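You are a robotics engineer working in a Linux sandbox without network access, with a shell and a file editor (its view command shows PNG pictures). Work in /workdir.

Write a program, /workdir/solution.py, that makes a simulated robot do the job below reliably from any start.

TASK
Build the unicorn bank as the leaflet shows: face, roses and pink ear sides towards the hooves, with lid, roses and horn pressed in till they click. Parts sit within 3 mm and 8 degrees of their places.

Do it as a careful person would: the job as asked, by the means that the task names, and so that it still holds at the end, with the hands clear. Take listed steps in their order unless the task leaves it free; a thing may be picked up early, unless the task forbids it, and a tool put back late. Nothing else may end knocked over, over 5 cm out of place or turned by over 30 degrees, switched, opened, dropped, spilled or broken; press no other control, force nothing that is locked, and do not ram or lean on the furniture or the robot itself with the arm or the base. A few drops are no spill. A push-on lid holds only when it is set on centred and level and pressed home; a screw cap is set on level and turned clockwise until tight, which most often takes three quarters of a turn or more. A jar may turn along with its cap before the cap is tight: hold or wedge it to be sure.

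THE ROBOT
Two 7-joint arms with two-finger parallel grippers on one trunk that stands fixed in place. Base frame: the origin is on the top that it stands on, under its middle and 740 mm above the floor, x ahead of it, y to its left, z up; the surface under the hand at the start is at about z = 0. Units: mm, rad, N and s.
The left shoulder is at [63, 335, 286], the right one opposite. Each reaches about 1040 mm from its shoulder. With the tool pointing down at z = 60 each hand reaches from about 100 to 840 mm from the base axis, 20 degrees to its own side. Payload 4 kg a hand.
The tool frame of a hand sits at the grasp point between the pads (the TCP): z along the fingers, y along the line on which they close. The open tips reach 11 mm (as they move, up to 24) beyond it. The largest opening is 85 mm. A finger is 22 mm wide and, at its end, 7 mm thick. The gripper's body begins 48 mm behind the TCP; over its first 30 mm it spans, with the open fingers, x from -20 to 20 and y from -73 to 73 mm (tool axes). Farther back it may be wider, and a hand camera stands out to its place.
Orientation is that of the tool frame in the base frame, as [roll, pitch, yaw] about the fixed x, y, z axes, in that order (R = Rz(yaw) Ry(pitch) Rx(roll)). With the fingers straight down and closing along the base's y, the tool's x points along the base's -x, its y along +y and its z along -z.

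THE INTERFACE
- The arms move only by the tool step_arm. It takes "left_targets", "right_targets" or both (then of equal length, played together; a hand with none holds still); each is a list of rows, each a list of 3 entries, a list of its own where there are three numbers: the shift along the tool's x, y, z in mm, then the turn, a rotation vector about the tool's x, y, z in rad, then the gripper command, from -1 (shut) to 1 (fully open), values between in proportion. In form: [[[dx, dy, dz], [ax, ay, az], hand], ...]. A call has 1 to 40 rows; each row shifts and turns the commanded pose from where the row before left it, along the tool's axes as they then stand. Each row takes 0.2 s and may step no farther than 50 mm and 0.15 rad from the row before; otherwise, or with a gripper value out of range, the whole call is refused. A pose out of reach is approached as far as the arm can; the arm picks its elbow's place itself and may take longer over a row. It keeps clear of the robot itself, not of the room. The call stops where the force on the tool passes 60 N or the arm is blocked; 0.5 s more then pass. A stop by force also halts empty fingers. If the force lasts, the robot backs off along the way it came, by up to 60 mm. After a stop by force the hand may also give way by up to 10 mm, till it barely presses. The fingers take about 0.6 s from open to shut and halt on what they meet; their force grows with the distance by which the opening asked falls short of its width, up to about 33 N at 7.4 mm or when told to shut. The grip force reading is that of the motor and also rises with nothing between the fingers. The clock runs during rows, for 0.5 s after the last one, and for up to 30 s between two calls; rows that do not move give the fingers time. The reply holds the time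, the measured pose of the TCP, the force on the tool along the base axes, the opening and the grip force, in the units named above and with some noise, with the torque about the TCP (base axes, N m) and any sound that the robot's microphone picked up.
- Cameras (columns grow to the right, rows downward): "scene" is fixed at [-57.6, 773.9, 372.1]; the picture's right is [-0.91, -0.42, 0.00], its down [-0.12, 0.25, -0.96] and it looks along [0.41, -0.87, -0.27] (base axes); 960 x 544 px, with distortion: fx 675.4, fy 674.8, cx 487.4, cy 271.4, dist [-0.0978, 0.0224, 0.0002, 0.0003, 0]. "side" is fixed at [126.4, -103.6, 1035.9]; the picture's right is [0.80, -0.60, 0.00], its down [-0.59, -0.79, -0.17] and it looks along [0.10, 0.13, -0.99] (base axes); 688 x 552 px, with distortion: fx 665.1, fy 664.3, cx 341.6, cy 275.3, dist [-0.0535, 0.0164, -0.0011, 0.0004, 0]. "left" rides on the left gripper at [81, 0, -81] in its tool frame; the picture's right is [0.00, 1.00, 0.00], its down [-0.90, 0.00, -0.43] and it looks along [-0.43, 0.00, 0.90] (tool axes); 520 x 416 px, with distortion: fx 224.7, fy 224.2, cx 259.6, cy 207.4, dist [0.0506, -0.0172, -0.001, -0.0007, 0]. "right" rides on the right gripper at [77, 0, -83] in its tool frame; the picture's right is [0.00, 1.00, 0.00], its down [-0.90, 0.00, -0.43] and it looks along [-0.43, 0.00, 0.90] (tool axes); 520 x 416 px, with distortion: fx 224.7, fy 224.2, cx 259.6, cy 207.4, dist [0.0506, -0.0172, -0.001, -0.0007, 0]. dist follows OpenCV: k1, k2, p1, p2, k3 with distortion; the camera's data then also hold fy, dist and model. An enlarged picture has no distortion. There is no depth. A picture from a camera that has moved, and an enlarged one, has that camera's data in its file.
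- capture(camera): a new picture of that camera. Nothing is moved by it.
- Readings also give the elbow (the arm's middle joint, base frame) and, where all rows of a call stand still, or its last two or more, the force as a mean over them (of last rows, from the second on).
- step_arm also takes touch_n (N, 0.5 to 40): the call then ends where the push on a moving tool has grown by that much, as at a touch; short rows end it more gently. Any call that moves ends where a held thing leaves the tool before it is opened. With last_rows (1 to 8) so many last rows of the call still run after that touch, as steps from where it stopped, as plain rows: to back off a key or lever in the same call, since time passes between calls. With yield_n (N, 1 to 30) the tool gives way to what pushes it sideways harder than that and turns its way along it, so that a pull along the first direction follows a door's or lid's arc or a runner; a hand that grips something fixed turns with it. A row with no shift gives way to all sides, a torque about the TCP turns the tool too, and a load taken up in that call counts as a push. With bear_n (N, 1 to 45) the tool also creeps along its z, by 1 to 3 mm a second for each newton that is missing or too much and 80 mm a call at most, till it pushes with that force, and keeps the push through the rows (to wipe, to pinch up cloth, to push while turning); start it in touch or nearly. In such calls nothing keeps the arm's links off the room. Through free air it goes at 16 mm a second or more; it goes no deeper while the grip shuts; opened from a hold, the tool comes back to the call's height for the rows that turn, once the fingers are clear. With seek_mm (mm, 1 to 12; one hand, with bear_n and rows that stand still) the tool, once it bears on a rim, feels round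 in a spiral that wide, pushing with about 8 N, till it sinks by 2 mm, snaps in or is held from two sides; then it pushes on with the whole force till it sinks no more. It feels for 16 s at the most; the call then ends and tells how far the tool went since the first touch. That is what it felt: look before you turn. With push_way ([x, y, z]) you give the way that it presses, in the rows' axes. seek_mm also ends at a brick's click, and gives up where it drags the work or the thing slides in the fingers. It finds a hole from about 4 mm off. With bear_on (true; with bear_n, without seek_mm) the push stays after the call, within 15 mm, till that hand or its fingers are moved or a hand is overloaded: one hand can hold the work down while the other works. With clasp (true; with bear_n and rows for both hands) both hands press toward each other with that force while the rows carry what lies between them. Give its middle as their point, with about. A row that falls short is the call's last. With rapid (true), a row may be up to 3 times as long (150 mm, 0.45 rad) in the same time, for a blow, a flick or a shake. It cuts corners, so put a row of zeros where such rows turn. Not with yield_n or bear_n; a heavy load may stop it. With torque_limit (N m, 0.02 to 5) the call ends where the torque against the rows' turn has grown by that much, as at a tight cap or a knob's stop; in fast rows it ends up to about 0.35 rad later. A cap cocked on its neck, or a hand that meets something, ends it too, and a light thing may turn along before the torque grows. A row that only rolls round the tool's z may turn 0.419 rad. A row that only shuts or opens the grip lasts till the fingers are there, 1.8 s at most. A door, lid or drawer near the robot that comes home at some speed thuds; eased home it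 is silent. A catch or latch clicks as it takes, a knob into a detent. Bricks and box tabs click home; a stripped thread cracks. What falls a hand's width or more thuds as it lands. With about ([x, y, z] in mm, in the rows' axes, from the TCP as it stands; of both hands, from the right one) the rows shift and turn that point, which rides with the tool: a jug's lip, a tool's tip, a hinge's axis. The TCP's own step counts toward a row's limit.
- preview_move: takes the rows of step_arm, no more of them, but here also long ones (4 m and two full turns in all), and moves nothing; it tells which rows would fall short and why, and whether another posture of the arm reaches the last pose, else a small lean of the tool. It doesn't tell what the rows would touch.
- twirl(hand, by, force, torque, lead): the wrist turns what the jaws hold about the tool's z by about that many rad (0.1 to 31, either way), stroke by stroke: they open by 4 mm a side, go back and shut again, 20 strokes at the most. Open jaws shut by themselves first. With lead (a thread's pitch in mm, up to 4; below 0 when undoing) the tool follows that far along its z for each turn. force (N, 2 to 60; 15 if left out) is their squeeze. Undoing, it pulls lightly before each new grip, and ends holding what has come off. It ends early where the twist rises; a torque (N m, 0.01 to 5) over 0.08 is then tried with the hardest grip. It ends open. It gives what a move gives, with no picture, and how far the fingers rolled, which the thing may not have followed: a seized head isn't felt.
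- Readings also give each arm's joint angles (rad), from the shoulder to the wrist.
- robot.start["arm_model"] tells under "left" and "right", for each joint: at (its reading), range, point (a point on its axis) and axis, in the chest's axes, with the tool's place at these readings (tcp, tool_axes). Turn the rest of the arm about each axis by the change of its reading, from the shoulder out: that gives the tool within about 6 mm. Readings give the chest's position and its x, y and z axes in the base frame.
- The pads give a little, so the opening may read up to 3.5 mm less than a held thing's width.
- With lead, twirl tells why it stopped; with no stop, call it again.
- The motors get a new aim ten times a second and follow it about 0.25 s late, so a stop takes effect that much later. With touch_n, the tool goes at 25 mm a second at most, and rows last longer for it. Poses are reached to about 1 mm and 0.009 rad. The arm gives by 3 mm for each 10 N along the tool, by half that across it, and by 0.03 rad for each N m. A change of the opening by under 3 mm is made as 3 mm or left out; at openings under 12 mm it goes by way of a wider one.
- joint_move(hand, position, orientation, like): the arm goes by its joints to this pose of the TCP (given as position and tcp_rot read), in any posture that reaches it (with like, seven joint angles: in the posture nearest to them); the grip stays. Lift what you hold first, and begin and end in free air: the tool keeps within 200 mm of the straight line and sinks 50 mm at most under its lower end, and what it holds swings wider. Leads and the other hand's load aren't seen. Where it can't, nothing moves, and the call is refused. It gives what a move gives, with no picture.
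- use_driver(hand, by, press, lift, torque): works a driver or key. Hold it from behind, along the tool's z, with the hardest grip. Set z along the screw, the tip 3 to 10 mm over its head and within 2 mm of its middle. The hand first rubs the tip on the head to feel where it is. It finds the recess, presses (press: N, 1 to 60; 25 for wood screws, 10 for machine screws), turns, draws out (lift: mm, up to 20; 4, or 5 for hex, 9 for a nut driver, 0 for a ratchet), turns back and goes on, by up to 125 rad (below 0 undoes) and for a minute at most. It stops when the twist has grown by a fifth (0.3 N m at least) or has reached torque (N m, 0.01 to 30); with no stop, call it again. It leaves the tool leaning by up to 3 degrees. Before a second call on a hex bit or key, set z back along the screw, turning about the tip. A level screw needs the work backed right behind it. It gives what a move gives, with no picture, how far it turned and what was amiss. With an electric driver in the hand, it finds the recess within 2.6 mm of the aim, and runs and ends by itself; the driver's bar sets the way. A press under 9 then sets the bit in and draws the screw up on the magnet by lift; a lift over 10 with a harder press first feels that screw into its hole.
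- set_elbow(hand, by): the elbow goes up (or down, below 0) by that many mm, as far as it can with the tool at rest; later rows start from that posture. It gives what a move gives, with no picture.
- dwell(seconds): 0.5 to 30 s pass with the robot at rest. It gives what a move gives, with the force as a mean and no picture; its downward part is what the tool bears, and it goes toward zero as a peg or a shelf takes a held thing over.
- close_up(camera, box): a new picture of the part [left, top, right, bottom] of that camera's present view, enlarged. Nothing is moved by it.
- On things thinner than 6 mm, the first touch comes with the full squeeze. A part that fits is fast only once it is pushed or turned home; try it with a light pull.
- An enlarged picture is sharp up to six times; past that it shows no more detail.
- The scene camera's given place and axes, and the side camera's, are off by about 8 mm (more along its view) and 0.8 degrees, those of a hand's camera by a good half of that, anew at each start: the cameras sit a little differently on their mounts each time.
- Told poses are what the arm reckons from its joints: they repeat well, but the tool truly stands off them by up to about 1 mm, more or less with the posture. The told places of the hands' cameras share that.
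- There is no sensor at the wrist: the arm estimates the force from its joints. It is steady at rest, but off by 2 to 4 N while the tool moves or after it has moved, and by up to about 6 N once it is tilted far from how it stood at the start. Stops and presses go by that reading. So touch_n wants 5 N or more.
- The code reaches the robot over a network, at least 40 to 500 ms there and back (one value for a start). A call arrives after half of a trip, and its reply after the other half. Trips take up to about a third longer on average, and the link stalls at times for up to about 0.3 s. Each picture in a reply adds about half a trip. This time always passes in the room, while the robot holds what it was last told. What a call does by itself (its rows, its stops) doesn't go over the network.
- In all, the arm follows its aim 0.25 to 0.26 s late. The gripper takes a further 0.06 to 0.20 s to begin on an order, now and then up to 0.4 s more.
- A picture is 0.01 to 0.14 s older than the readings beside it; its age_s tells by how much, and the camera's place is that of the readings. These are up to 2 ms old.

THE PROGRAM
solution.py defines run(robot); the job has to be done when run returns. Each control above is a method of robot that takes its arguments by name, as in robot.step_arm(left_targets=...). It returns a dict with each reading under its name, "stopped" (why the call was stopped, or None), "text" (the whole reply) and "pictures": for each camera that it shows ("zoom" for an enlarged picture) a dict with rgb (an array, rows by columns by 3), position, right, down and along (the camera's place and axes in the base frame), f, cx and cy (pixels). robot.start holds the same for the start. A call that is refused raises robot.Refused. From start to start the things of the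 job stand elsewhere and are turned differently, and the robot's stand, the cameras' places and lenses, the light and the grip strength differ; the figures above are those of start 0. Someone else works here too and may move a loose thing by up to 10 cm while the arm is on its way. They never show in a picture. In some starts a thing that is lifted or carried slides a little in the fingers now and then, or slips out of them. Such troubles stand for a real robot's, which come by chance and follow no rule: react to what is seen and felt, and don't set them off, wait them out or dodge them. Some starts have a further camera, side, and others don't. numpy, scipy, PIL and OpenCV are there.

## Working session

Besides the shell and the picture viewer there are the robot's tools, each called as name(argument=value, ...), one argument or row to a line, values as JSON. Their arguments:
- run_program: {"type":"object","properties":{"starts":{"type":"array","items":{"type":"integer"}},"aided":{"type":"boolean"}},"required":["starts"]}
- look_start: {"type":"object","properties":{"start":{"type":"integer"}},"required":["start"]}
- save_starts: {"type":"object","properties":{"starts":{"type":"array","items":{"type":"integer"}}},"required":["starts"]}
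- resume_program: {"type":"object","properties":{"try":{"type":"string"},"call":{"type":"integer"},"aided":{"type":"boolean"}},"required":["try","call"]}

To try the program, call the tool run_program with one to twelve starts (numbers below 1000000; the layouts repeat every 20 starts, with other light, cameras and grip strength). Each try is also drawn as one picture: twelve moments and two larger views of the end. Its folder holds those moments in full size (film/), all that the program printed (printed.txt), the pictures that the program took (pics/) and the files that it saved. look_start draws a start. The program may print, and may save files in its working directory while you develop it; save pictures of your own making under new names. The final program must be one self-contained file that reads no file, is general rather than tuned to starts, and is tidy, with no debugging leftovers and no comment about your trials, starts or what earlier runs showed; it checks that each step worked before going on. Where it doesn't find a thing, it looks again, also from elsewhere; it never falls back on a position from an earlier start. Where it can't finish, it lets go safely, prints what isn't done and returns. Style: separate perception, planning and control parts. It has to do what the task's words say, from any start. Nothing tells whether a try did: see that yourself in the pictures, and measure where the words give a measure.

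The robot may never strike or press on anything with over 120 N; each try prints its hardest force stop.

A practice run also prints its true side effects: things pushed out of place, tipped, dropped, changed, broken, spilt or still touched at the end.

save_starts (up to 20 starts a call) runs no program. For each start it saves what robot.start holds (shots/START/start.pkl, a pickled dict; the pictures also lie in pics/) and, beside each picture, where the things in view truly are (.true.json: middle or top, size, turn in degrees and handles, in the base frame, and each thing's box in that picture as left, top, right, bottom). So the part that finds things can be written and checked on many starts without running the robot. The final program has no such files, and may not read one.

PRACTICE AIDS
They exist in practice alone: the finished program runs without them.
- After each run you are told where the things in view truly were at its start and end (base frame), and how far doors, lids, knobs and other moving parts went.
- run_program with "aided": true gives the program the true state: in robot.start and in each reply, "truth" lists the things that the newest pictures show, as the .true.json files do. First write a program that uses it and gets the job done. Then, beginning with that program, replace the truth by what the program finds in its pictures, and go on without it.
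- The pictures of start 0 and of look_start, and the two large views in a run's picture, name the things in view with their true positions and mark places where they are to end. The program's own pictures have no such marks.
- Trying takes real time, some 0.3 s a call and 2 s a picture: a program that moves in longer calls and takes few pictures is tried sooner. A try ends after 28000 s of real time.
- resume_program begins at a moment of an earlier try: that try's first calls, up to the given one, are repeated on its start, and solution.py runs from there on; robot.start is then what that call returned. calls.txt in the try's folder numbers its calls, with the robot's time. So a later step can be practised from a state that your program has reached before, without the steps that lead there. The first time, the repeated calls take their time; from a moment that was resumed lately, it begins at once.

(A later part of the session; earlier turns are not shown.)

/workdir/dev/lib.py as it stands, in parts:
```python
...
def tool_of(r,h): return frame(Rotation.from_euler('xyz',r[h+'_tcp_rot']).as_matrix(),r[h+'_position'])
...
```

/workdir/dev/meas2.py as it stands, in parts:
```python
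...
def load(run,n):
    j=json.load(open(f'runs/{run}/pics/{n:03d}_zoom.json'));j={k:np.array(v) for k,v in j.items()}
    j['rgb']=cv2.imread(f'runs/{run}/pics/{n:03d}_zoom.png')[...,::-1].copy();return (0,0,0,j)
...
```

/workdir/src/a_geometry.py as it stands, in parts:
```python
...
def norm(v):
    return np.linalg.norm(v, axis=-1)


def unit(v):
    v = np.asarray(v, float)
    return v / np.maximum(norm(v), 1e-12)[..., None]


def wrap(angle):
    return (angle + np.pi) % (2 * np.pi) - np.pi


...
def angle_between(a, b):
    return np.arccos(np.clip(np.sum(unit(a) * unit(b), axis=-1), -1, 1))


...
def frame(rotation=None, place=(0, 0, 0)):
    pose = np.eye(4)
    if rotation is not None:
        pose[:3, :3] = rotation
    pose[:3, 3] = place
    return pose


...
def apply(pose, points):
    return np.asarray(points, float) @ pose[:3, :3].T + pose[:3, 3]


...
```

```bash
cd /workdir && cat dev/lib.py dev/base.py dev/mont.py dev/t1.py dev/truths.py solution.py
```

```text
import glob,sys,pickle,json,os
_ns=globals()
for _f in sorted(glob.glob('/workdir/src/[a-y]_*.py')): exec(compile(open(_f).read(),_f,'exec'),_ns)
sys.path.insert(0,'/workdir/dev')
from mont import mont
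def tool_of(r,h): return frame(Rotation.from_euler('xyz',r[h+'_tcp_rot']).as_matrix(),r[h+'_position'])
def cams(s):
    d=pickle.load(open(f'/workdir/shots/{s}/start.pkl','rb'))
    return {h:Camera(d['pictures'][h],tool_of(d,h)) for h in('left','right')}
def truth(s):
    T={}
    for f in glob.glob(f'/workdir/shots/{s%20}/pics/*.true.json'):
        for t in json.load(open(f))['things']: T[(t['name'],tuple(t['centre']))]=t
    return list(T.values())
def true(s,name): return [t for t in truth(s) if name in t['name'] and 'board' not in t['name'].replace(name,'')]
def draw(view,items,k=1):
    im=np.clip(view.rgb[...,::-1],0,255).astype(np.uint8).copy()
    if k!=1: im=cv2.resize(im,None,fx=k,fy=k,interpolation=cv2.INTER_CUBIC)
    for model,pose in items:
        for o in model(view,pose):
            P=apply(pose,o.points);u=(view.project(P)+.5)*k-.5
            for (a,b),s in zip(u,view.sees(P)):
                if 0<=a<im.shape[1]-1 and 0<=b<im.shape[0]-1: im[int(round(b)),int(round(a))]=(0,255,0) if s else (0,0,255)
    return im
def pp(T): return f'{T[:3,3].round(2)} yaw {np.degrees(yaw_of(T)):.1f} tilt {np.degrees(angle_between(T[:3,2],Z)):.1f}'
import numpy as np, cv2, pickle
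from scipy.spatial.transform import Rotation as Rot
def unit(v): v=np.asarray(v,float); return v/np.linalg.norm(v)
def Rz(a): return Rot.from_rotvec([0,0,a]).as_matrix()
def Ry(a): return Rot.from_rotvec([0,a,0]).as_matrix()
def Rx(a): return Rot.from_rotvec([a,0,0]).as_matrix()
DOWN=np.diag([-1.,1,-1])
class A:
    def __init__(s,robot):
        s.r=robot; s.last=robot.start; s.g={'left':1,'right':1}
    def pose(s,h):
        return np.array(s.last[h+'_position'],float),Rot.from_euler('xyz',s.last[h+'_tcp_rot']).as_matrix()
    def rows(s,h,p,R,g=None,step=45,turn=.14):
        p0,R0=s.pose(h); p=np.asarray(p,float)
        if g is not None: s.g[h]=g
        rv=Rot.from_matrix(R0.T@R).as_rotvec()
        n=int(max(1,np.ceil(np.linalg.norm(p-p0)/step),np.ceil(np.linalg.norm(rv)/turn)))
        rows=[];Rc=R0
        for i in range(n):
            rows.append([list(map(float,Rc.T@(p-p0)/n)),list(map(float,rv/n)),float(s.g[h])])
            Rc=Rc@Rot.from_rotvec(rv/n).as_matrix()
        return rows
    def go(s,h,p,R,g=None,step=45,turn=.14,**k):
        rows=s.rows(h,p,R,g,step,turn)
        for i in range(0,len(rows),40):
            s.last=s.r.step_arm(**{h+'_targets':rows[i:i+40]},**k)
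        return s.last
    def camat(s,h,target,dist,R):
        off={'left':np.array([81,0,-81.]),'right':np.array([77,0,-83.])}[h]
        al=R@np.array([-.431,0,.902])
        return np.asarray(target,float)-al*dist-R@off
def proj(c,P):
    d=np.asarray(P,float)-c['position']; x=d@c['right'];y=d@c['down'];z=d@c['along']
    x=x/z;y=y/z
    if 'dist' in c:
        r2=x*x+y*y;k=c['dist'];f=1+k[0]*r2+k[1]*r2*r2
        x,y=x*f+2*k[2]*x*y+k[3]*(r2+2*x*x),y*f+k[2]*(r2+2*y*y)+2*k[3]*x*y
    return np.stack([c['cx']+c['f']*x,c['cy']+c.get('fy',c['f'])*y],-1)
def zoom(a,h,P,rad):
    p,R=a.pose(h); c=dict(a.r.start['pictures'][h]); 
    p0=np.array(a.r.start[h+'_position']);R0=Rot.from_euler('xyz',a.r.start[h+'_tcp_rot']).as_matrix()
    c['position']=p+R@R0.T@(c['position']-p0)
    for k in('right','down','along'): c[k]=R@R0.T@c[k]
    u=proj(c,P); r=rad*c['f']/((np.asarray(P)-c['position'])@c['along'])
    b=[max(0,u[0]-1.25*r),max(0,u[1]-r),min(520,u[0]+1.25*r),min(416,u[1]+r)]
    return a.r.close_up(camera=h,box=[int(round(x)) for x in b])
import sys,glob,cv2,numpy as np
def mont(files,out='dev/v.png',cols=4,size=(520,416),flip=False):
    ims=[]
    for f in files:
        im=cv2.imread(f) if isinstance(f,str) else f
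        s=min(size[0]/im.shape[1],size[1]/im.shape[0]); 
        if abs(s-1)>.03: im=cv2.resize(im,None,fx=s,fy=s,interpolation=cv2.INTER_AREA)
        t=np.zeros((size[1],size[0],3),np.uint8); im=im[:size[1],:size[0]]; t[:im.shape[0],:im.shape[1]]=im
        if isinstance(f,str): cv2.putText(t,f.split('/')[-1][:-4],(2,12),0,.45,(0,255,0),1)
        ims.append(t)
    while len(ims)%cols: ims.append(np.zeros_like(ims[0]))
    cv2.imwrite(out,np.vstack([np.hstack(ims[i:i+cols]) for i in range(0,len(ims),cols)]))
if __name__=='__main__':
    cols=int(sys.argv[1]); w=int(sys.argv[2]); mont(sys.argv[3:],cols=cols,size=(w,int(w*.8)))
from lib import *
import time
C=cams(17);L=pickle.load(open('runs/004_start17/log.pkl','rb'))
V=lambda tag:[View(l[3],C[l[1]],[(tool_of(l[2],l[1]),85)]) for l in L if l[0]==tag]
S=[]
for v in V('lid'):
    t=time.time();f=find_lid(v,frame(place=(0,0,20)));print(pp(f.pose),round(f.support,2),round(time.time()-t,2));S.append((v,f.pose))
lid,w=calibrate(C['left'],S);print(pp(lid),w,difference(np.eye(4),C['left'].correction).round(4))
for v in V('lid'):
    f=fit_outline(lid_model(),lid,[v]);print(pp(f.pose),round(f.support,2))
for v in V('cup'):
    f=find_cup(v);print('cup',pp(f.pose),round(f.support,2))
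cup=f.pose
for v in V('sleeve'):
    f=find_sleeve(v,cup);print('sleeve',pp(f.pose),round(f.support,2))
f=fit_outline(sleeve_outline,f.pose,V('sleeve'));p,n=find_face(V('sleeve'),f.pose);print(pp(p),n,f.support)
ims=[]
for v in V('sleeve')[:2]:
    a,z=np.meshgrid(np.arange(-90,90.1,.25)*DEG,np.arange(0,85,.25))
    W=apply(p,np.dstack([np.sin(a)*48.9,-np.cos(a)*48.9,-z]));im=v.sample(v.project(W))
    m=tint(im,'pink')>.8
    for s in(a<0,a>0):
        if (m&s).sum(): print(np.degrees(a[m&s].mean()),z[m&s].mean(),np.degrees(np.ptp(a[m&s])),np.ptp(z[m&s]))
mont([draw(V('cup')[1],[(cup_outline,cup)],1.5),draw(V('cup')[0],[(cup_outline,cup)],1.5)],cols=2,size=(780,624))
for s in range(10):
    C=cams(s);views=[View(c,C[h],[]) for h,c in pickle.load(open(f'runs/007_start{s}/survey.pkl','rb'))][:4]
    t=time.time();cf=[find_cup(v) for v in views];c=best_fit(cf)
    lf=[find_lid(v,frame(place=(0,0,20))) for v in views];sf=[find_sleeve(v,c.pose) for v in views]
    print(s,round(time.time()-t,1))
    for n,fs in(('cup',cf),('lid',lf),('sleeve',sf)):
        T=true(s,n)[0];print('  ',n,T['centre'],T['yaw'],T['tilt'],'|',pp(best_fit(fs).pose),[(round(f.support,2),int(norm(f.pose[:2,3]-T['centre'][:2]))) for f in fs if f.support])
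import json,glob,pickle
for s in range(20):
    T={}
    for f in glob.glob(f'shots/{s}/pics/*.true.json'):
        for t in json.load(open(f))['things']:
            T[(t['name'],tuple(t['centre']))]=t
    d=pickle.load(open(f'shots/{s}/start.pkl','rb'))
    print('---',s,list(d['pictures']),d['left_position'],d['right_position'], d['chest position'])
    for k in sorted(T):
        t=T[k]; print('  ',t['name'][:22].ljust(22),t['centre'],t['size'],t['yaw'],t['tilt'],t['foot_top_z'], {a:b for a,b in t.items() if a not in('name','centre','size','yaw','tilt','foot_top_z','box')} or '')
import numpy as np, cv2, pickle
from scipy.spatial.transform import Rotation as Rot
def unit(v): v=np.asarray(v,float); return v/np.linalg.norm(v)
def Rz(a): return Rot.from_rotvec([0,0,a]).as_matrix()
def Ry(a): return Rot.from_rotvec([0,a,0]).as_matrix()
def Rx(a): return Rot.from_rotvec([a,0,0]).as_matrix()
DOWN=np.diag([-1.,1,-1])
class A:
    def __init__(s,robot):
        s.r=robot; s.last=robot.start; s.g={'left':1,'right':1}
    def pose(s,h):
        return np.array(s.last[h+'_position'],float),Rot.from_euler('xyz',s.last[h+'_tcp_rot']).as_matrix()
    def rows(s,h,p,R,g=None,step=45,turn=.14):
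        p0,R0=s.pose(h); p=np.asarray(p,float)
        if g is not None: s.g[h]=g
        rv=Rot.from_matrix(R0.T@R).as_rotvec()
        n=int(max(1,np.ceil(np.linalg.norm(p-p0)/step),np.ceil(np.linalg.norm(rv)/turn)))
        rows=[];Rc=R0
        for i in range(n):
            rows.append([list(map(float,Rc.T@(p-p0)/n)),list(map(float,rv/n)),float(s.g[h])])
            Rc=Rc@Rot.from_rotvec(rv/n).as_matrix()
        return rows
    def go(s,h,p,R,g=None,step=45,turn=.14,**k):
        rows=s.rows(h,p,R,g,step,turn)
        for i in range(0,len(rows),40):
            s.last=s.r.step_arm(**{h+'_targets':rows[i:i+40]},**k)
        return s.last
    def camat(s,h,target,dist,R):
        off={'left':np.array([81,0,-81.]),'right':np.array([77,0,-83.])}[h]
        al=R@np.array([-.431,0,.902])
        return np.asarray(target,float)-al*dist-R@off
def proj(c,P):
    d=np.asarray(P,float)-c['position']; x=d@c['right'];y=d@c['down'];z=d@c['along']
    x=x/z;y=y/z
    if 'dist' in c:
        r2=x*x+y*y;k=c['dist'];f=1+k[0]*r2+k[1]*r2*r2
        x,y=x*f+2*k[2]*x*y+k[3]*(r2+2*x*x),y*f+k[2]*(r2+2*y*y)+2*k[3]*x*y
    return np.stack([c['cx']+c['f']*x,c['cy']+c.get('fy',c['f'])*y],-1)
def zoom(a,h,P,rad):
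    p,R=a.pose(h); c=dict(a.r.start['pictures'][h]); 
    p0=np.array(a.r.start[h+'_position']);R0=Rot.from_euler('xyz',a.r.start[h+'_tcp_rot']).as_matrix()
    c['position']=p+R@R0.T@(c['position']-p0)
    for k in('right','down','along'): c[k]=R@R0.T@c[k]
    u=proj(c,P); r=rad*c['f']/((np.asarray(P)-c['position'])@c['along'])
    b=[max(0,u[0]-1.25*r),max(0,u[1]-r),min(520,u[0]+1.25*r),min(416,u[1]+r)]
    return a.r.close_up(camera=h,box=[int(round(x)) for x in b])
def run(robot):
    a=A(robot); log=[]
    def survey(h,y):
        a.go(h,[290,y,380],DOWN); a.last=robot.dwell(seconds=.5)
        for b in ([0,0,275,220],[245,0,520,220]):
            r=robot.close_up(camera=h,box=b); log.append((h,r['pictures']['zoom']))
    a.go('right',[300,-400,380],DOWN)
    survey('left',80); survey('left',350)
    a.go('left',[300,480,380],DOWN)
    survey('right',-40); survey('right',-280)
    pickle.dump(log,open('survey.pkl','wb'))
```

View /workdir/start0/pics/000_scene.png

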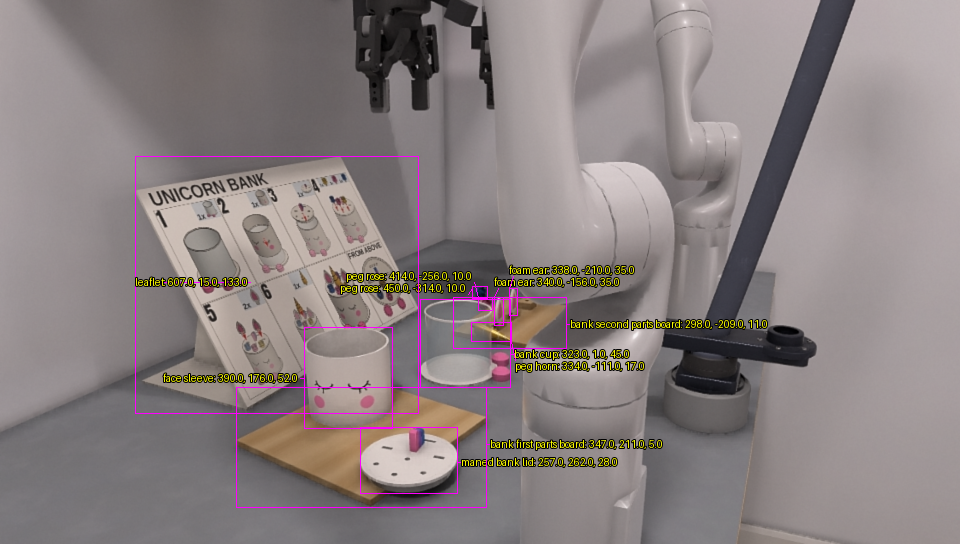

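```bash
cd /workdir && python3 dev/truths.py | head -48; python3 -c "
import pickle,pprint
d=pickle.load(open('shots/0/start.pkl','rb'))
pprint.pprint(d['arm_model'],width=200,compact=True); print(d.keys())"; ls runs/003_start17/pics
```

```text
--- 0 ['scene', 'right', 'left', 'side'] [369.5, 71.1, 365.8] [377.3, -262.0, 359.5] [-0.0, 0.1, 285.8]
   bank cup               [323.0, 1.0, 45.0] [108.0, 124.0, 90.0] -65.0 0 [0.0, 90.0] 
   bank first parts board [347.0, 211.0, 5.0] [200.0, 200.0, 9.0] -99.0 0 [0.0, 9.0] 
   bank second parts boar [298.0, -209.0, 11.0] [200.0, 200.0, 21.0] -92.0 0 [0.0, 21.0] 
   face sleeve            [390.0, 176.0, 52.0] [98.0, 98.0, 85.0] -155.0 0 [9.0, 94.0] 
   foam ear               [338.0, -210.0, 35.0] [25.0, 4.0, 51.0] -92.0 0 [9.0, 60.0] 
   foam ear               [340.0, -156.0, 35.0] [25.0, 4.0, 51.0] -92.0 0 [9.0, 60.0] 
   leaflet                [607.0, 15.0, 133.0] [420.0, 193.0, 265.0] -90.0 0 [0.0, 265.0] 
   maned bank lid         [257.0, 262.0, 28.0] [98.0, 98.0, 38.0] -174.0 0 [9.0, 47.0] 
   peg horn               [334.0, -111.0, 17.0] [21.0, 21.0, 70.0] 177.0 102 [0.0, 34.0] 
   peg rose               [172.0, -145.0, 10.0] [22.0, 21.0, 27.0] -14.0 85 [-7.0, 26.0] 
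   peg rose               [414.0, -256.0, 10.0] [22.0, 21.0, 27.0] -103.0 86 [-2.0, 21.0] 
   peg rose               [450.0, -314.0, 10.0] [22.0, 21.0, 27.0] -97.0 86 [-2.0, 21.0] 
--- 1 ['scene', 'right', 'left', 'side'] [376.0, 15.7, 310.5] [353.8, -293.9, 348.0] [-0.1, -0.0, 285.8]
   bank cup               [320.0, -22.0, 45.0] [108.0, 124.0, 90.0] -87.0 0 [0.0, 90.0] 
   bank first parts board [326.0, 194.0, 5.0] [200.0, 200.0, 9.0] -86.0 0 [0.0, 9.0] 
   bank second parts boar [325.0, -255.0, 11.0] [200.0, 200.0, 21.0] -90.0 0 [0.0, 21.0] 
   face sleeve            [432.0, 310.0, 47.0] [98.0, 98.0, 85.0] 62.0 6 [-1.0, 96.0] 
   foam ear               [365.0, -255.0, 35.0] [25.0, 4.0, 51.0] -90.0 0 [9.0, 60.0] 
   foam ear               [365.0, -200.0, 35.0] [25.0, 4.0, 51.0] -90.0 0 [9.0, 60.0] 
   leaflet                [580.0, -84.0, 133.0] [420.0, 193.0, 265.0] -100.0 0 [0.0, 265.0] 
   maned bank lid         [216.0, 209.0, 27.0] [98.0, 98.0, 38.0] 157.0 11 [-4.0, 57.0] 
   peg horn               [217.0, -248.0, 14.0] [21.0, 21.0, 70.0] 178.0 80 [-2.0, 31.0] 
   peg rose               [181.0, -289.0, 10.0] [22.0, 21.0, 27.0] -20.0 86 [-2.0, 21.0] 
   peg rose               [247.0, -298.0, 19.0] [22.0, 21.0, 27.0] 14.0 86 [7.0, 30.0] 
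   peg rose               [270.0, -136.0, 10.0] [22.0, 21.0, 27.0] 5.0 86 [-2.0, 21.0] 
--- 2 ['scene', 'right', 'left', 'side'] [347.9, 300.9, 350.9] [375.2, -30.3, 307.2] [0.0, 0.0, 285.9]
   bank cup               [275.0, 100.0, 45.0] [108.0, 124.0, 90.0] -90.0 0 [0.0, 90.0] 
   bank first parts board [285.0, 328.0, 5.0] [200.0, 200.0, 9.0] -88.0 0 [0.0, 9.0] 
   bank second parts boar [275.0, -105.0, 11.0] [200.0, 200.0, 21.0] -90.0 0 [0.0, 21.0] 
   face sleeve            [339.0, 427.0, 50.0] [98.0, 98.0, 85.0] -177.0 10 [-2.0, 103.0] 
   foam ear               [315.0, -105.0, 35.0] [25.0, 4.0, 51.0] -90.0 0 [9.0, 60.0] 
   foam ear               [315.0, -50.0, 35.0] [25.0, 4.0, 51.0] -90.0 0 [9.0, 60.0] 
   leaflet                [506.0, 79.0, 133.0] [420.0, 193.0, 265.0] -88.0 0 [0.0, 265.0] 
   maned bank lid         [176.0, 253.0, 26.0] [98.0, 98.0, 38.0] 105.0 10 [-3.0, 55.0] 
   peg horn               [342.0, 10.0, 12.0] [21.0, 21.0, 70.0] 50.0 85 [-3.0, 28.0] 
   peg rose               [139.0, -20.0, 10.0] [22.0, 21.0, 27.0] -142.0 86 [-2.0, 21.0] 
   peg rose               [356.0, -243.0, 10.0] [22.0, 21.0, 27.0] 10.0 86 [-2.0, 21.0] 
   peg rose               [364.0, -194.0, 19.0] [22.0, 21.0, 27.0] -74.0 86 [7.0, 30.0] 
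--- 3 ['scene', 'right', 'left', 'side'] [424.0, 461.6, 326.9] [375.8, -13.0, 283.8] [-0.1, 0.1, 285.9]
   bank cup               [334.0, 164.0, 45.0] [108.0, 124.0, 90.0] -103.0 0 [0.0, 90.0] 
   bank first parts board [330.0, 390.0, 5.0] [200.0, 200.0, 9.0] -95.0 0 [0.0, 9.0] 
   bank second parts boar [325.0, -48.0, 11.0] [200.0, 200.0, 21.0] -92.0 0 [0.0, 21.0] 
   face sleeve            [409.0, 302.0, 49.0] [98.0, 98.0, 85.0] 168.0 8 [-3.0, 100.0] 
   foam ear               [365.0, -50.0, 35.0] [25.0, 4.0, 51.0] -92.0 0 [9.0, 60.0] 
   foam ear               [367.0, 5.0, 35.0] [25.0, 4.0, 51.0] -92.0 0 [9.0, 60.0] 
   leaflet                [618.0, 178.0, 133.0] [420.0, 193.0, 265.0] -89.0 0 [0.0, 265.0] 
   maned bank lid         [413.0, 462.0, 28.0] [98.0, 98.0, 38.0] 43.0 0 [9.0, 47.0] 
{'left': {'at': [0.56339, 0.22166, -0.17017, 1.4207, 0.03735, 1.50098, 2.4103],
          'axis': [[0.0, 0.0, -1.0], [0.534, 0.8455, 0.0], [0.1859, -0.1174, 0.9755], [0.666, 0.745, -0.0372], [0.7421, -0.6668, -0.0684], [0.6684, 0.7438, 0.0001], [0.001, -0.0008, -1.0]],
          'point': [[60.0, 330.0, -128.3], [62.9, 334.5, 0.0], [105.4, 315.2, 205.3], [140.2, 285.8, 410.7], [290.7, 142.1, 396.7], [369.2, 71.3, 389.5], [369.2, 71.0, 222.0]],
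          'range': [[-3.05433, 3.05433], [-2.19911, 2.19911], [-3.05433, 3.05433], [0.03491, 2.53073], [-3.05433, 3.05433], [-2.04204, 2.04204], [-3.05433, 3.05433]],
          'slides': [False, False, False, False, False, False, False],
          'tcp': [369.4, 70.9, 80.0],
          'tool_axes': [[-1.0, 0.0007, -0.001], [0.0007, 1.0, -0.0008], [0.001, -0.0008, -1.0]]},
 'right': {'at': [2.09195, -0.5044, 1.29224, 1.69, 0.48381, 1.5968, 2.32129],
           'axis': [[0.0, 0.0, 1.0], [-0.8672, -0.4979, 0.0], [-0.2406, 0.4191, -0.8755], [-0.6576, 0.5931, 0.4646], [-0.6802, -0.7325, -0.0278], [-0.7327, 0.6805, -0.0005], [-0.0016, -0.0011, 1.0]],
           'point': [[60.0, -330.0, -128.3], [64.7, -327.3, 0.0], [120.8, -412.3, 184.2], [167.2, -496.7, 371.4], [304.8, -340.3, 380.1], [376.7, -262.5, 383.1], [376.9, -262.2, 215.6]],
           'range': [[-3.05433, 3.05433], [-2.19911, 2.19911], [-3.05433, 3.05433], [0.03491, 2.53073], [-3.05433, 3.05433], [-2.04204, 2.04204], [-3.05433, 3.05433]],
           'slides': [False, False, False, False, False, False, False],
           'tcp': [377.1, -262.1, 73.6],
           'tool_axes': [[-1.0, -0.0021, -0.0016], [-0.0021, 1.0, 0.0011], [0.0016, 0.0011, -1.0]]}}
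dict_keys(['stopped', 'text', 'time', 'left_position', 'left_tcp_rot', 'left_wrist_force', 'left_torque', 'left_grip_width', 'left_finger_force', 'left_joint angles', 'left_elbow', 'right_position', 'right_tcp_rot', 'right_wrist_force', 'right_torque', 'right_grip_width', 'right_finger_force', 'right_joint angles', 'right_elbow', 'chest position', 'chest axes', 'pictures', 'arm_model'])
000_left.json
000_left.png
000_right.json
000_right.png
000_scene.json
000_scene.png
000_side.json
000_side.png
004_zoom.json
004_zoom.png
008_zoom.json
008_zoom.png
012_zoom.json
012_zoom.png
015_zoom.json
015_zoom.png
019_zoom.json
019_zoom.png
023_zoom.json
023_zoom.png
026_zoom.json
026_zoom.png
030_zoom.json
030_zoom.png
035_zoom.json
035_zoom.png
038_zoom.json
038_zoom.png
042_zoom.json
042_zoom.png
045_zoom.json
045_zoom.png
049_zoom.json
049_zoom.pngTraceback (most recent call last):
  File "/workdir/dev/truths.py", line 8, in <module>
    print('---',s,list(d['pictures']),d['left_position'],d['right_position'], d['chest position'])
    ~~~~~^^^^^^^^^^^^^^^^^^^^^^^^^^^^^^^^^^^^^^^^^^^^^^^^^^^^^^^^^^^^^^^^^^^^^^^^^^^^^^^^^^^^^^^^^
BrokenPipeError: [Errno 32] Broken pipe
```

```bash
cd /workdir && python3 dev/mont.py 4 480 runs/003_start17/pics/0{26,30,35,38,42,45,49,08}_zoom.png; cat shots/17/pics/000_right.true.json | head -c 1500; cat runs/003_start17/printed.txt | head -30
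```

```text
{"time_s": 0.0, "things": [{"name": "bank cup", "centre": [331.0, 85.0, 45.0], "size": [108.0, 124.0, 90.0], "yaw": -88.0, "tilt": 0, "foot_top_z": [0.0, 90.0], "box": [335, 79, 432, 170]}, {"name": "face sleeve", "centre": [373.0, 451.0, 49.0], "size": [98.0, 98.0, 85.0], "yaw": -26.0, "tilt": 8, "foot_top_z": [-1.0, 98.0]}, {"name": "foam ear", "centre": [361.0, -50.0, 35.0], "size": [25.0, 4.0, 51.0], "yaw": -97.0, "tilt": 0, "foot_top_z": [9.0, 60.0], "box": [283, 143, 298, 151]}, {"name": "foam ear", "centre": [354.0, -105.0, 35.0], "size": [25.0, 4.0, 51.0], "yaw": -97.0, "tilt": 0, "foot_top_z": [9.0, 60.0], "box": [249, 139, 264, 147]}, {"name": "maned bank lid", "centre": [236.0, 336.0, 28.0], "size": [98.0, 98.0, 38.0], "yaw": -158.0, "tilt": 0, "foot_top_z": [9.0, 47.0]}, {"name": "peg rose", "centre": [179.0, 213.0, 10.0], "size": [22.0, 21.0, 27.0], "yaw": -10.0, "tilt": 86, "foot_top_z": [-2.0, 21.0], "box": [476, -5, 502, 12]}, {"name": "peg rose", "centre": [206.0, -14.0, 10.0], "size": [22.0, 21.0, 27.0], "yaw": 62.0, "tilt": 86, "foot_top_z": [-2.0, 21.0], "box": [310, 19, 327, 43]}, {"name": "peg rose", "centre": [323.0, -46.0, 19.0], "size": [22.0, 21.0, 27.0], "yaw": -52.0, "tilt": 86, "foot_top_z": [7.0, 30.0], "box": [284, 111, 299, 128]}, {"name": "peg horn", "centre": [382.0, -105.0, 17.0], "size": [21.0, 21.0, 70.0], "yaw": 130.0, "tilt": 102, "foot_top_z": [0.0, 34.0], "box": [241, 143, 272, 171]}, {"name": "bank first parts board", "centre": [314.0[{'name': 'bank cup', 'centre': [331.0, 85.0, 45.0], 'size': [108.0, 124.0, 90.0], 'yaw': -88.0, 'tilt': 0, 'foot_top_z': [0.0, 90.0]}, {'name': 'face sleeve', 'centre': [373.0, 451.0, 49.0], 'size': [98.0, 98.0, 85.0], 'yaw': -26.0, 'tilt': 8, 'foot_top_z': [-1.0, 98.0]}, {'name': 'foam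 ear', 'centre': [361.0, -50.0, 35.0], 'size': [25.0, 4.0, 51.0], 'yaw': -97.0, 'tilt': 0, 'foot_top_z': [9.0, 60.0]}, {'name': 'foam ear', 'centre': [354.0, -105.0, 35.0], 'size': [25.0, 4.0, 51.0], 'yaw': -97.0, 'tilt': 0, 'foot_top_z': [9.0, 60.0]}, {'name': 'maned bank lid', 'centre': [236.0, 336.0, 28.0], 'size': [98.0, 98.0, 38.0], 'yaw': -158.0, 'tilt': 0, 'foot_top_z': [9.0, 47.0]}, {'name': 'peg rose', 'centre': [179.0, 213.0, 10.0], 'size': [22.0, 21.0, 27.0], 'yaw': -10.0, 'tilt': 86, 'foot_top_z': [-2.0, 21.0]}, {'name': 'peg rose', 'centre': [206.0, -14.0, 10.0], 'size': [22.0, 21.0, 27.0], 'yaw': 62.0, 'tilt': 86, 'foot_top_z': [-2.0, 21.0]}, {'name': 'peg rose', 'centre': [323.0, -46.0, 19.0], 'size': [22.0, 21.0, 27.0], 'yaw': -52.0, 'tilt': 86, 'foot_top_z': [7.0, 30.0]}, {'name': 'peg horn', 'centre': [382.0, -105.0, 17.0], 'size': [21.0, 21.0, 70.0], 'yaw': 130.0, 'tilt': 102, 'foot_top_z': [0.0, 34.0]}, {'name': 'bank first parts board', 'centre': [314.0, 339.0, 5.0], 'size': [200.0, 200.0, 9.0], 'yaw': -87.0, 'tilt': 0, 'foot_top_z': [0.0, 9.0]}, {'name': 'bank second parts board', 'centre': [314.0, -100.0, 11.0], 'size': [200.0, 200.0, 21.0], 'yaw': -97.0, 'tilt': 0, 'foot_top_z': [0.0, 21.0]}, {'name': 'leaflet', 'centre': [575.0, 89.0, 133.0], 'size': [420.0, 193.0, 265.0], 'yaw': -90.0, 'tilt': 0, 'foot_top_z': [0.0, 265.0]}]
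[236, 336, 25] 3.71 times; it has an f, cx and cy of its own
[236, 336, 25] 4.01 times; it has an f, cx and cy of its own
[373, 451, 60] 3.14 times; it has an f, cx and cy of its own
[373, 451, 60] 3.13 times; it has an f, cx and cy of its own
[331, 85, 45] 3.01 times; it has an f, cx and cy of its own
[331, 85, 45] 3.12 times; it has an f, cx and cy of its own
[179, 213, 10] 7.33 times; it has an f, cx and cy of its own
[179, 213, 10] 6.83 times; it has an f, cx and cy of its own
[206, -14, 10] 7.30 times; it has an f, cx and cy of its own
[350, -90, 20] 2.72 times; it has an f, cx and cy of its own
[350, -90, 20] 2.72 times; it has an f, cx and cy of its own
[270, -100, 20] 2.74 times; it has an f, cx and cy of its own
[350, -90, 20] 2.98 times; it has an f, cx and cy of its own
[{'name': 'bank cup', 'centre': [331.0, 85.0, 45.0], 'size': [108.0, 124.0, 90.0], 'yaw': -88.0, 'tilt': 0, 'foot_top_z': [0.0, 90.0]}, {'name': 'face sleeve', 'centre': [373.0, 451.0, 49.0], 'size': [98.0, 98.0, 85.0], 'yaw': -26.0, 'tilt': 8, 'foot_top_z': [-1.0, 98.0]}, {'name': 'foam ear', 'centre': [361.0, -50.0, 35.0], 'size': [25.0, 4.0, 51.0], 'yaw': -97.0, 'tilt': 0, 'foot_top_z': [9.0, 60.0]}, {'name': 'foam ear', 'centre': [354.0, -105.0, 35.0], 'size': [25.0, 4.0, 51.0], 'yaw': -97.0, 'tilt': 0, 'foot_top_z': [9.0, 60.0]}, {'name': 'maned bank lid', 'centre': [236.0, 336.0, 28.0], 'size': [98.0, 98.0, 38.0], 'yaw': -158.0, 'tilt': 0, 'foot_top_z': [9.0, 47.0]}, {'name': 'peg rose', 'centre': [179.0, 213.0, 10.0], 'size': [22.0, 21.0, 27.0], 'yaw': -10.0, 'tilt': 86, 'foot_top_z': [-2.0, 21.0]}, {'name': 'peg rose', 'centre': [206.0, -14.0, 10.0], 'size': [22.0, 21.0, 27.0], 'yaw': 62.0, 'tilt': 86, 'foot_top_z': [-2.0, 21.0]}, {'name': 'peg rose', 'centre': [323.0, -46.0, 19.0], 'size':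 [22.0, 21.0, 27.0], 'yaw': -52.0, 'tilt': 86, 'foot_top_z': [7.0, 30.0]}, {'name': 'peg horn', 'centre': [382.0, -105.0, 17.0], 'size': [21.0, 21.0, 70.0], 'yaw': 130.0, 'tilt': 102, 'foot_top_z': [0.0, 34.0]}, {'name': 'bank second parts board', 'centre': [314.0, -100.0, 11.0], 'size': [200.0, 200.0, 21.0], 'yaw': -97.0, 'tilt': 0, 'foot_top_z': [0.0, 21.0]}, {'name': 'bank first parts board', 'centre': [314.0, 339.0, 5.0], 'size': [200.0, 200.0, 9.0], 'yaw': -87.0, 'tilt': 0, 'foot_top_z': [0.0, 9.0]}, {'name': 'leaflet', 'centre': [575.0, 89.0, 133.0], 'size': [420.0, 193.0, 265.0], 'yaw': -90.0, 'tilt': 0, 'foot_top_z': [0.0, 265.0]}]
```

View /workdir/dev/v.png

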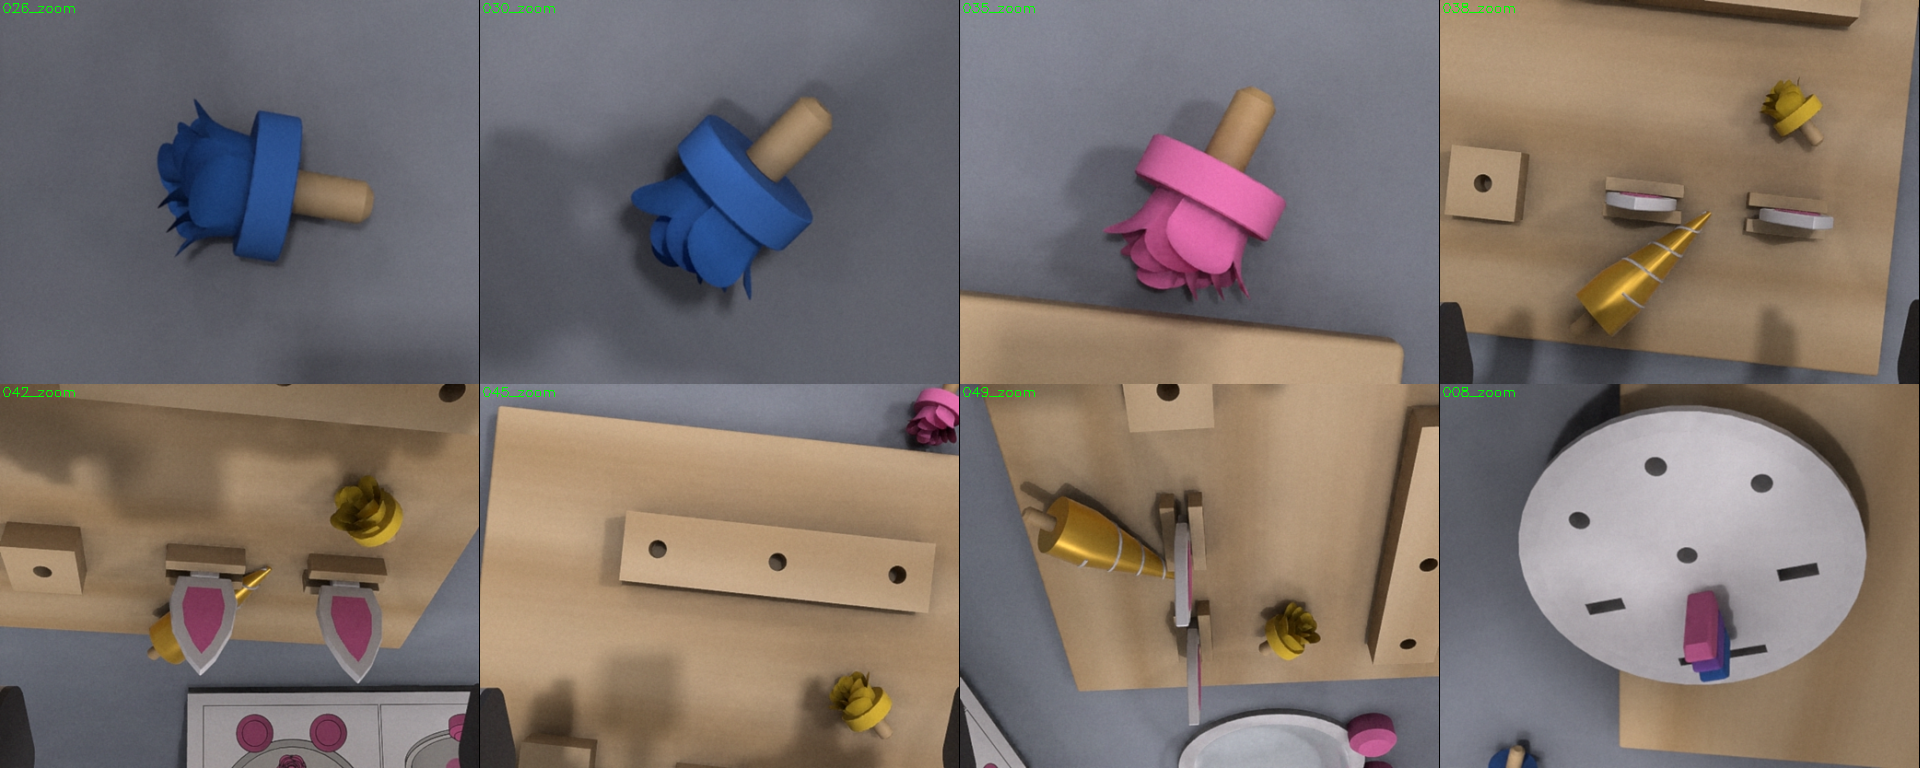

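```bash
cd /workdir && cat > src/d_arm.py <<'EOF'
# ======================================================================================
# Planning: the arms' kinematics, and clearance from what stands in the room
# ======================================================================================

def turns(axis, angles):
    """Rotation matrices about one unit axis, for an array of angles."""
    cross = np.cross(np.eye(3), axis)
    angles = np.asarray(angles)[..., None, None]
    return np.eye(3) + np.sin(angles) * cross + (1 - np.cos(angles)) * (cross @ cross)


def ball_angles(rotations):
    """Both sets of z-y-z angles of each rotation, along a new last but one axis."""
    first = np.arctan2(rotations[..., 1, 2], rotations[..., 0, 2])
    bend = np.arccos(np.clip(rotations[..., 2, 2], -1, 1))
    last = np.arctan2(rotations[..., 2, 1], -rotations[..., 2, 0])
    return wrap(np.stack([np.stack([first, bend, last], -1),
                          np.stack([first + np.pi, -bend, last + np.pi], -1)], -2))


class Arm:
    """An arm's joints.  Postures are solved for a ball shoulder, a hinge and a ball wrist."""

    SWIVELS = np.arange(-75, 76, 15) * DEG      # the elbow's lean from straight up

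    def __init__(self, model, chest):
        self.limits = np.array(model["range"])
        self.zero = np.array(model["at"])
        self.points = apply(chest, model["point"])
        self.axes = unit(model["axis"]) @ chest[:3, :3].T
        self.tool = chest @ frame(np.transpose(model["tool_axes"]), model["tcp"])
        links = self.links(np.zeros(7))
        axes = np.einsum("jab,jb->ja", links[:, :3, :3], self.axes)
        self.upright = np.column_stack([np.cross(axes[1], Z), axes[1], Z])
        self.signs = np.sign([axis @ (axes[1] if j % 2 else Z) for j, axis in enumerate(axes)])
        self.flange = self.upright.T @ (links[6] @ self.tool)[:3, :3]
        self.shoulder = self.points[1]
        self.lengths = norm(np.diff([*self.points[1::2], self.tool[:3, 3]], axis=0))

    def links(self, postures):
        """How each link has moved from the model's posture, as (..., 7, 4, 4)."""
        moved, links = np.eye(4), []
        for point, axis, angle in zip(self.points, self.axes,
                                      np.moveaxis(postures - self.zero, -1, 0)):
            step = np.zeros(np.shape(angle) + (4, 4))
            step[..., :3, :3] = turns(axis, angle)
            step[..., :3, 3] = point - step[..., :3, :3] @ point
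            step[..., 3, 3] = 1
            moved = moved @ step
            links.append(moved)
        return np.stack(links, -3)

    def place(self, postures):
        """The tool's poses, and the elbow's and the wrist's places."""
        links = self.links(postures)
        elbow, wrist = (links[..., j, :3, :] @ np.r_[self.points[j], 1] for j in (3, 5))
        return links[..., 6, :, :] @ self.tool, elbow, wrist

    def postures(self, tools):
        """For n tool poses: postures (n, k, 7), their elbows (n, k, 3) and their slack (n, k).

        Slack is the least distance to a joint's limit, below 0 where there is no such posture.
        """
        upper, fore, hand = self.lengths
        wrists = tools[:, :3, 3] - hand * tools[:, :3, 2]
        span, way = norm(wrists - self.shoulder), unit(wrists - self.shoulder)
        bend = np.arccos(np.clip((span ** 2 - upper ** 2 - fore ** 2) / (2 * upper * fore), -1, 1))
        side = unit(np.cross(Z, way))
        lean = (np.cos(self.SWIVELS)[:, None] * np.cross(way, side)[:, None]
                + np.sin(self.SWIVELS)[:, None] * side[:, None])
        rise = np.arctan2(fore * np.sin(bend), upper + fore * np.cos(bend))[:, None, None]
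        along = np.cos(rise) * way[:, None] + np.sin(rise) * lean
        hinge = self.signs[3] * np.cross(lean, way[:, None])
        at_shoulder = self.upright.T @ np.stack([np.cross(hinge, along), hinge, along], -1)
        forearm = at_shoulder @ turns(Y, self.signs[3] * bend)[:, None]
        at_wrist = (np.swapaxes(forearm, -1, -2)
                    @ (self.upright.T @ tools[:, :3, :3] @ self.flange.T)[:, None])
        postures = np.zeros((len(tools), len(self.SWIVELS), 2, 2, 7))
        postures[..., :3] = ball_angles(at_shoulder)[:, :, :, None] * self.signs[:3]
        postures[..., 3] = bend[:, None, None, None]
        postures[..., 4:] = ball_angles(at_wrist)[:, :, None] * self.signs[4:]
        postures = postures.reshape(len(tools), -1, 7)
        elbows = np.repeat(self.shoulder + upper * along, 4, axis=1)
        return postures, elbows, self.slack(postures)

    def slack(self, postures):
        return np.minimum(postures - self.limits[:, 0], self.limits[:, 1] - postures).min(-1)
EOF
cat > dev/t3.py <<'EOF'
from lib import *
np.set_printoptions(precision=3,suppress=True,linewidth=160)
d=pickle.load(open('shots/0/start.pkl','rb'))
chest=frame(np.transpose(d['chest axes']),d['chest position'])
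for h in('left','right'):
    a=Arm(d['arm_model'][h],chest);print(a.lengths,a.signs,a.shoulder)
    L=a.links(np.zeros(7));print(np.einsum("jab,jb->ja", L[:, :3, :3], a.axes).T)
    for s in range(20):
        e=pickle.load(open(f'shots/{s}/start.pkl','rb'));q=np.array(e[h+'_joint angles']);T=tool_of(e,h)
        P,E,S=a.postures(T[None]);k=norm(P[0]-q).argmin()
        t,el,w=a.place(P[0,k]);t0=a.place(q)[0]
        if s<8: print(q,P[0,k],k//4,(t[:3,3]-T[:3,3]).round(),(t0[:3,3]-T[:3,3]).round(1),np.round(angle_between(t[:3,0],T[:3,0]),3))
EOF
python3 dev/t3.py
```

```text
[420.739 314.485 309.5  ] [-1.  1.  1.  1.  1.  1.  1.] [ 62.9 334.6 285.8]
[[ 0. -0.  0. -0.  0. -0.  0.]
 [ 0.  1.  0.  1. -0.  1. -0.]
 [-1.  0.  1.  0.  1.  0.  1.]]
[ 0.564  0.222 -0.171  1.421  0.037  1.501  2.41 ] [0.711 0.216 0.    1.423 0.001 1.501 2.431] 5 [-4. -5.  0.] [-0.6 -0.5 -0.2] 0.0
[ 0.876  0.332  0.138  1.445 -0.045  1.368  2.405] [0.795 0.336 0.    1.436 0.    1.37  2.346] 5 [-4. -5.  0.] [ 0.2  0.5 -0.3] 0.0
[ 1.848 -0.517  1.138  1.794  0.464  1.58   2.377] [ 1.891 -0.491  1.15   1.773  0.445  1.582  2.356] 8 [ -0. -16.   5.] [-0.3  0.4 -0.1] 0.0
[ 0.115  0.199  0.578  1.597 -0.112  1.377 -2.667] [ 0.347  0.25   0.88   1.595 -0.196  1.389 -2.59 ] 4 [ 7. -5. -2.] [ 0.7 -0.2  0.4] 0.0
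[ 0.054  0.396 -0.623  1.555  0.239  1.267  2.428] [ 0.064  0.375 -0.622  1.573  0.225  1.266  2.421] 6 [-10.  -3.   3.] [0.4 0.2 0.1] 0.0
[ 0.496  0.271 -0.265  1.613  0.073  1.269  2.367] [ 0.715  0.257  0.     1.619 -0.001  1.266  2.427] 5 [-4. -5.  0.] [-0.2  0.1 -0.3] 0.0
[ 0.257  0.051 -0.304  1.621  0.016  1.471  2.58 ] [0.566 0.041 0.    1.63  0.    1.471 2.575] 5 [-4. -6.  0.] [0.4 0.5 0.3] 0.0
[ 0.658  0.367 -0.169  1.546  0.065  1.23   2.304] [0.792 0.361 0.    1.547 0.    1.231 2.348] 5 [-4. -5.  0.] [ 0.5 -0.1  0.2] 0.0
[420.881 314.447 309.501] [ 1.  1. -1.  1. -1.  1. -1.] [  64.7 -327.2  285.8]
[[ 0. -0. -0. -0. -0.  0. -0.]
 [ 0.  1. -0.  1. -0.  1. -0.]
 [ 1.  0. -1. -0. -1. -0. -1.]]
[ 2.093 -0.504  1.292  1.689  0.483  1.597  2.321] [ 2.115 -0.49   1.29   1.675  0.47   1.606  2.302] 2 [-4. 11.  6.] [-0.2  0.6  0.3] 0.0
[ 1.941 -0.565  1.148  1.789  0.513  1.6    2.3  ] [ 1.905 -0.493  1.17   1.774  0.452  1.572  2.362] 2 [-2. 10.  6.] [ 0.3  0.1 -0.1] 0.0
[ 0.689  0.314 -0.096  1.482  0.03   1.347  2.354] [ 0.763  0.298 -0.     1.502  0.     1.342  2.376] 5 [-6. -2. -0.] [-0.3  0.5 -0.1] 0.0
[0.784 0.353 0.    1.499 0.    1.29  2.358] [ 0.791  0.341 -0.     1.517  0.     1.284  2.351] 5 [-6. -2. -0.] [ 0.  -0.   0.1] 0.0
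[-0.548  0.407 -1.236  1.684  0.394  1.335  2.386] [-0.644  0.397 -1.357  1.727  0.398  1.344  2.352] 3 [-20.  -3.   5.] [0.1 0.4 0.2] 0.0
[ 1.735 -0.449  1.114  1.761  0.4    1.585  2.485] [ 1.802 -0.481  1.096  1.748  0.426  1.619  2.408] 2 [-2.  9.  5.] [-0.1 -0.1  0.1] 0.0
[ 0.239  0.152 -0.443  1.562  0.066  1.443  2.452] [ 0.619  0.113  0.     1.59  -0.001  1.439  2.521] 5 [-6. -2. -0.] [ 0.5 -0.  -0.4] 0.0
[-2.232 -0.764 -1.285  1.623 -0.738  1.726 -2.234] [-2.164 -0.703 -1.346  1.662 -0.685  1.643 -2.316] 9 [-7. 10. -8.] [-0.2 -0.9  0.5] 0.0
```

```bash
cd /workdir && python3 dev/mont.py 3 640 shots/2/pics/000_side.png shots/2/pics/000_left.png shots/2/pics/000_right.png shots/9/pics/000_side.png shots/13/pics/000_scene.png shots/6/pics/000_scene.png 2>&1 | tail -1; ls shots/9/pics shots/13/pics | head -30
```

```text
shots/13/pics:
000_left.json
000_left.png
000_left.true.json
000_right.json
000_right.png
000_right.true.json
000_scene.json
000_scene.png
000_scene.true.json
000_side.json
000_side.png
000_side.true.json

shots/9/pics:
000_left.json
000_left.png
000_left.true.json
000_right.json
000_right.png
000_right.true.json
000_scene.json
000_scene.png
000_scene.true.json
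000_side.json
000_side.png
000_side.true.json
```

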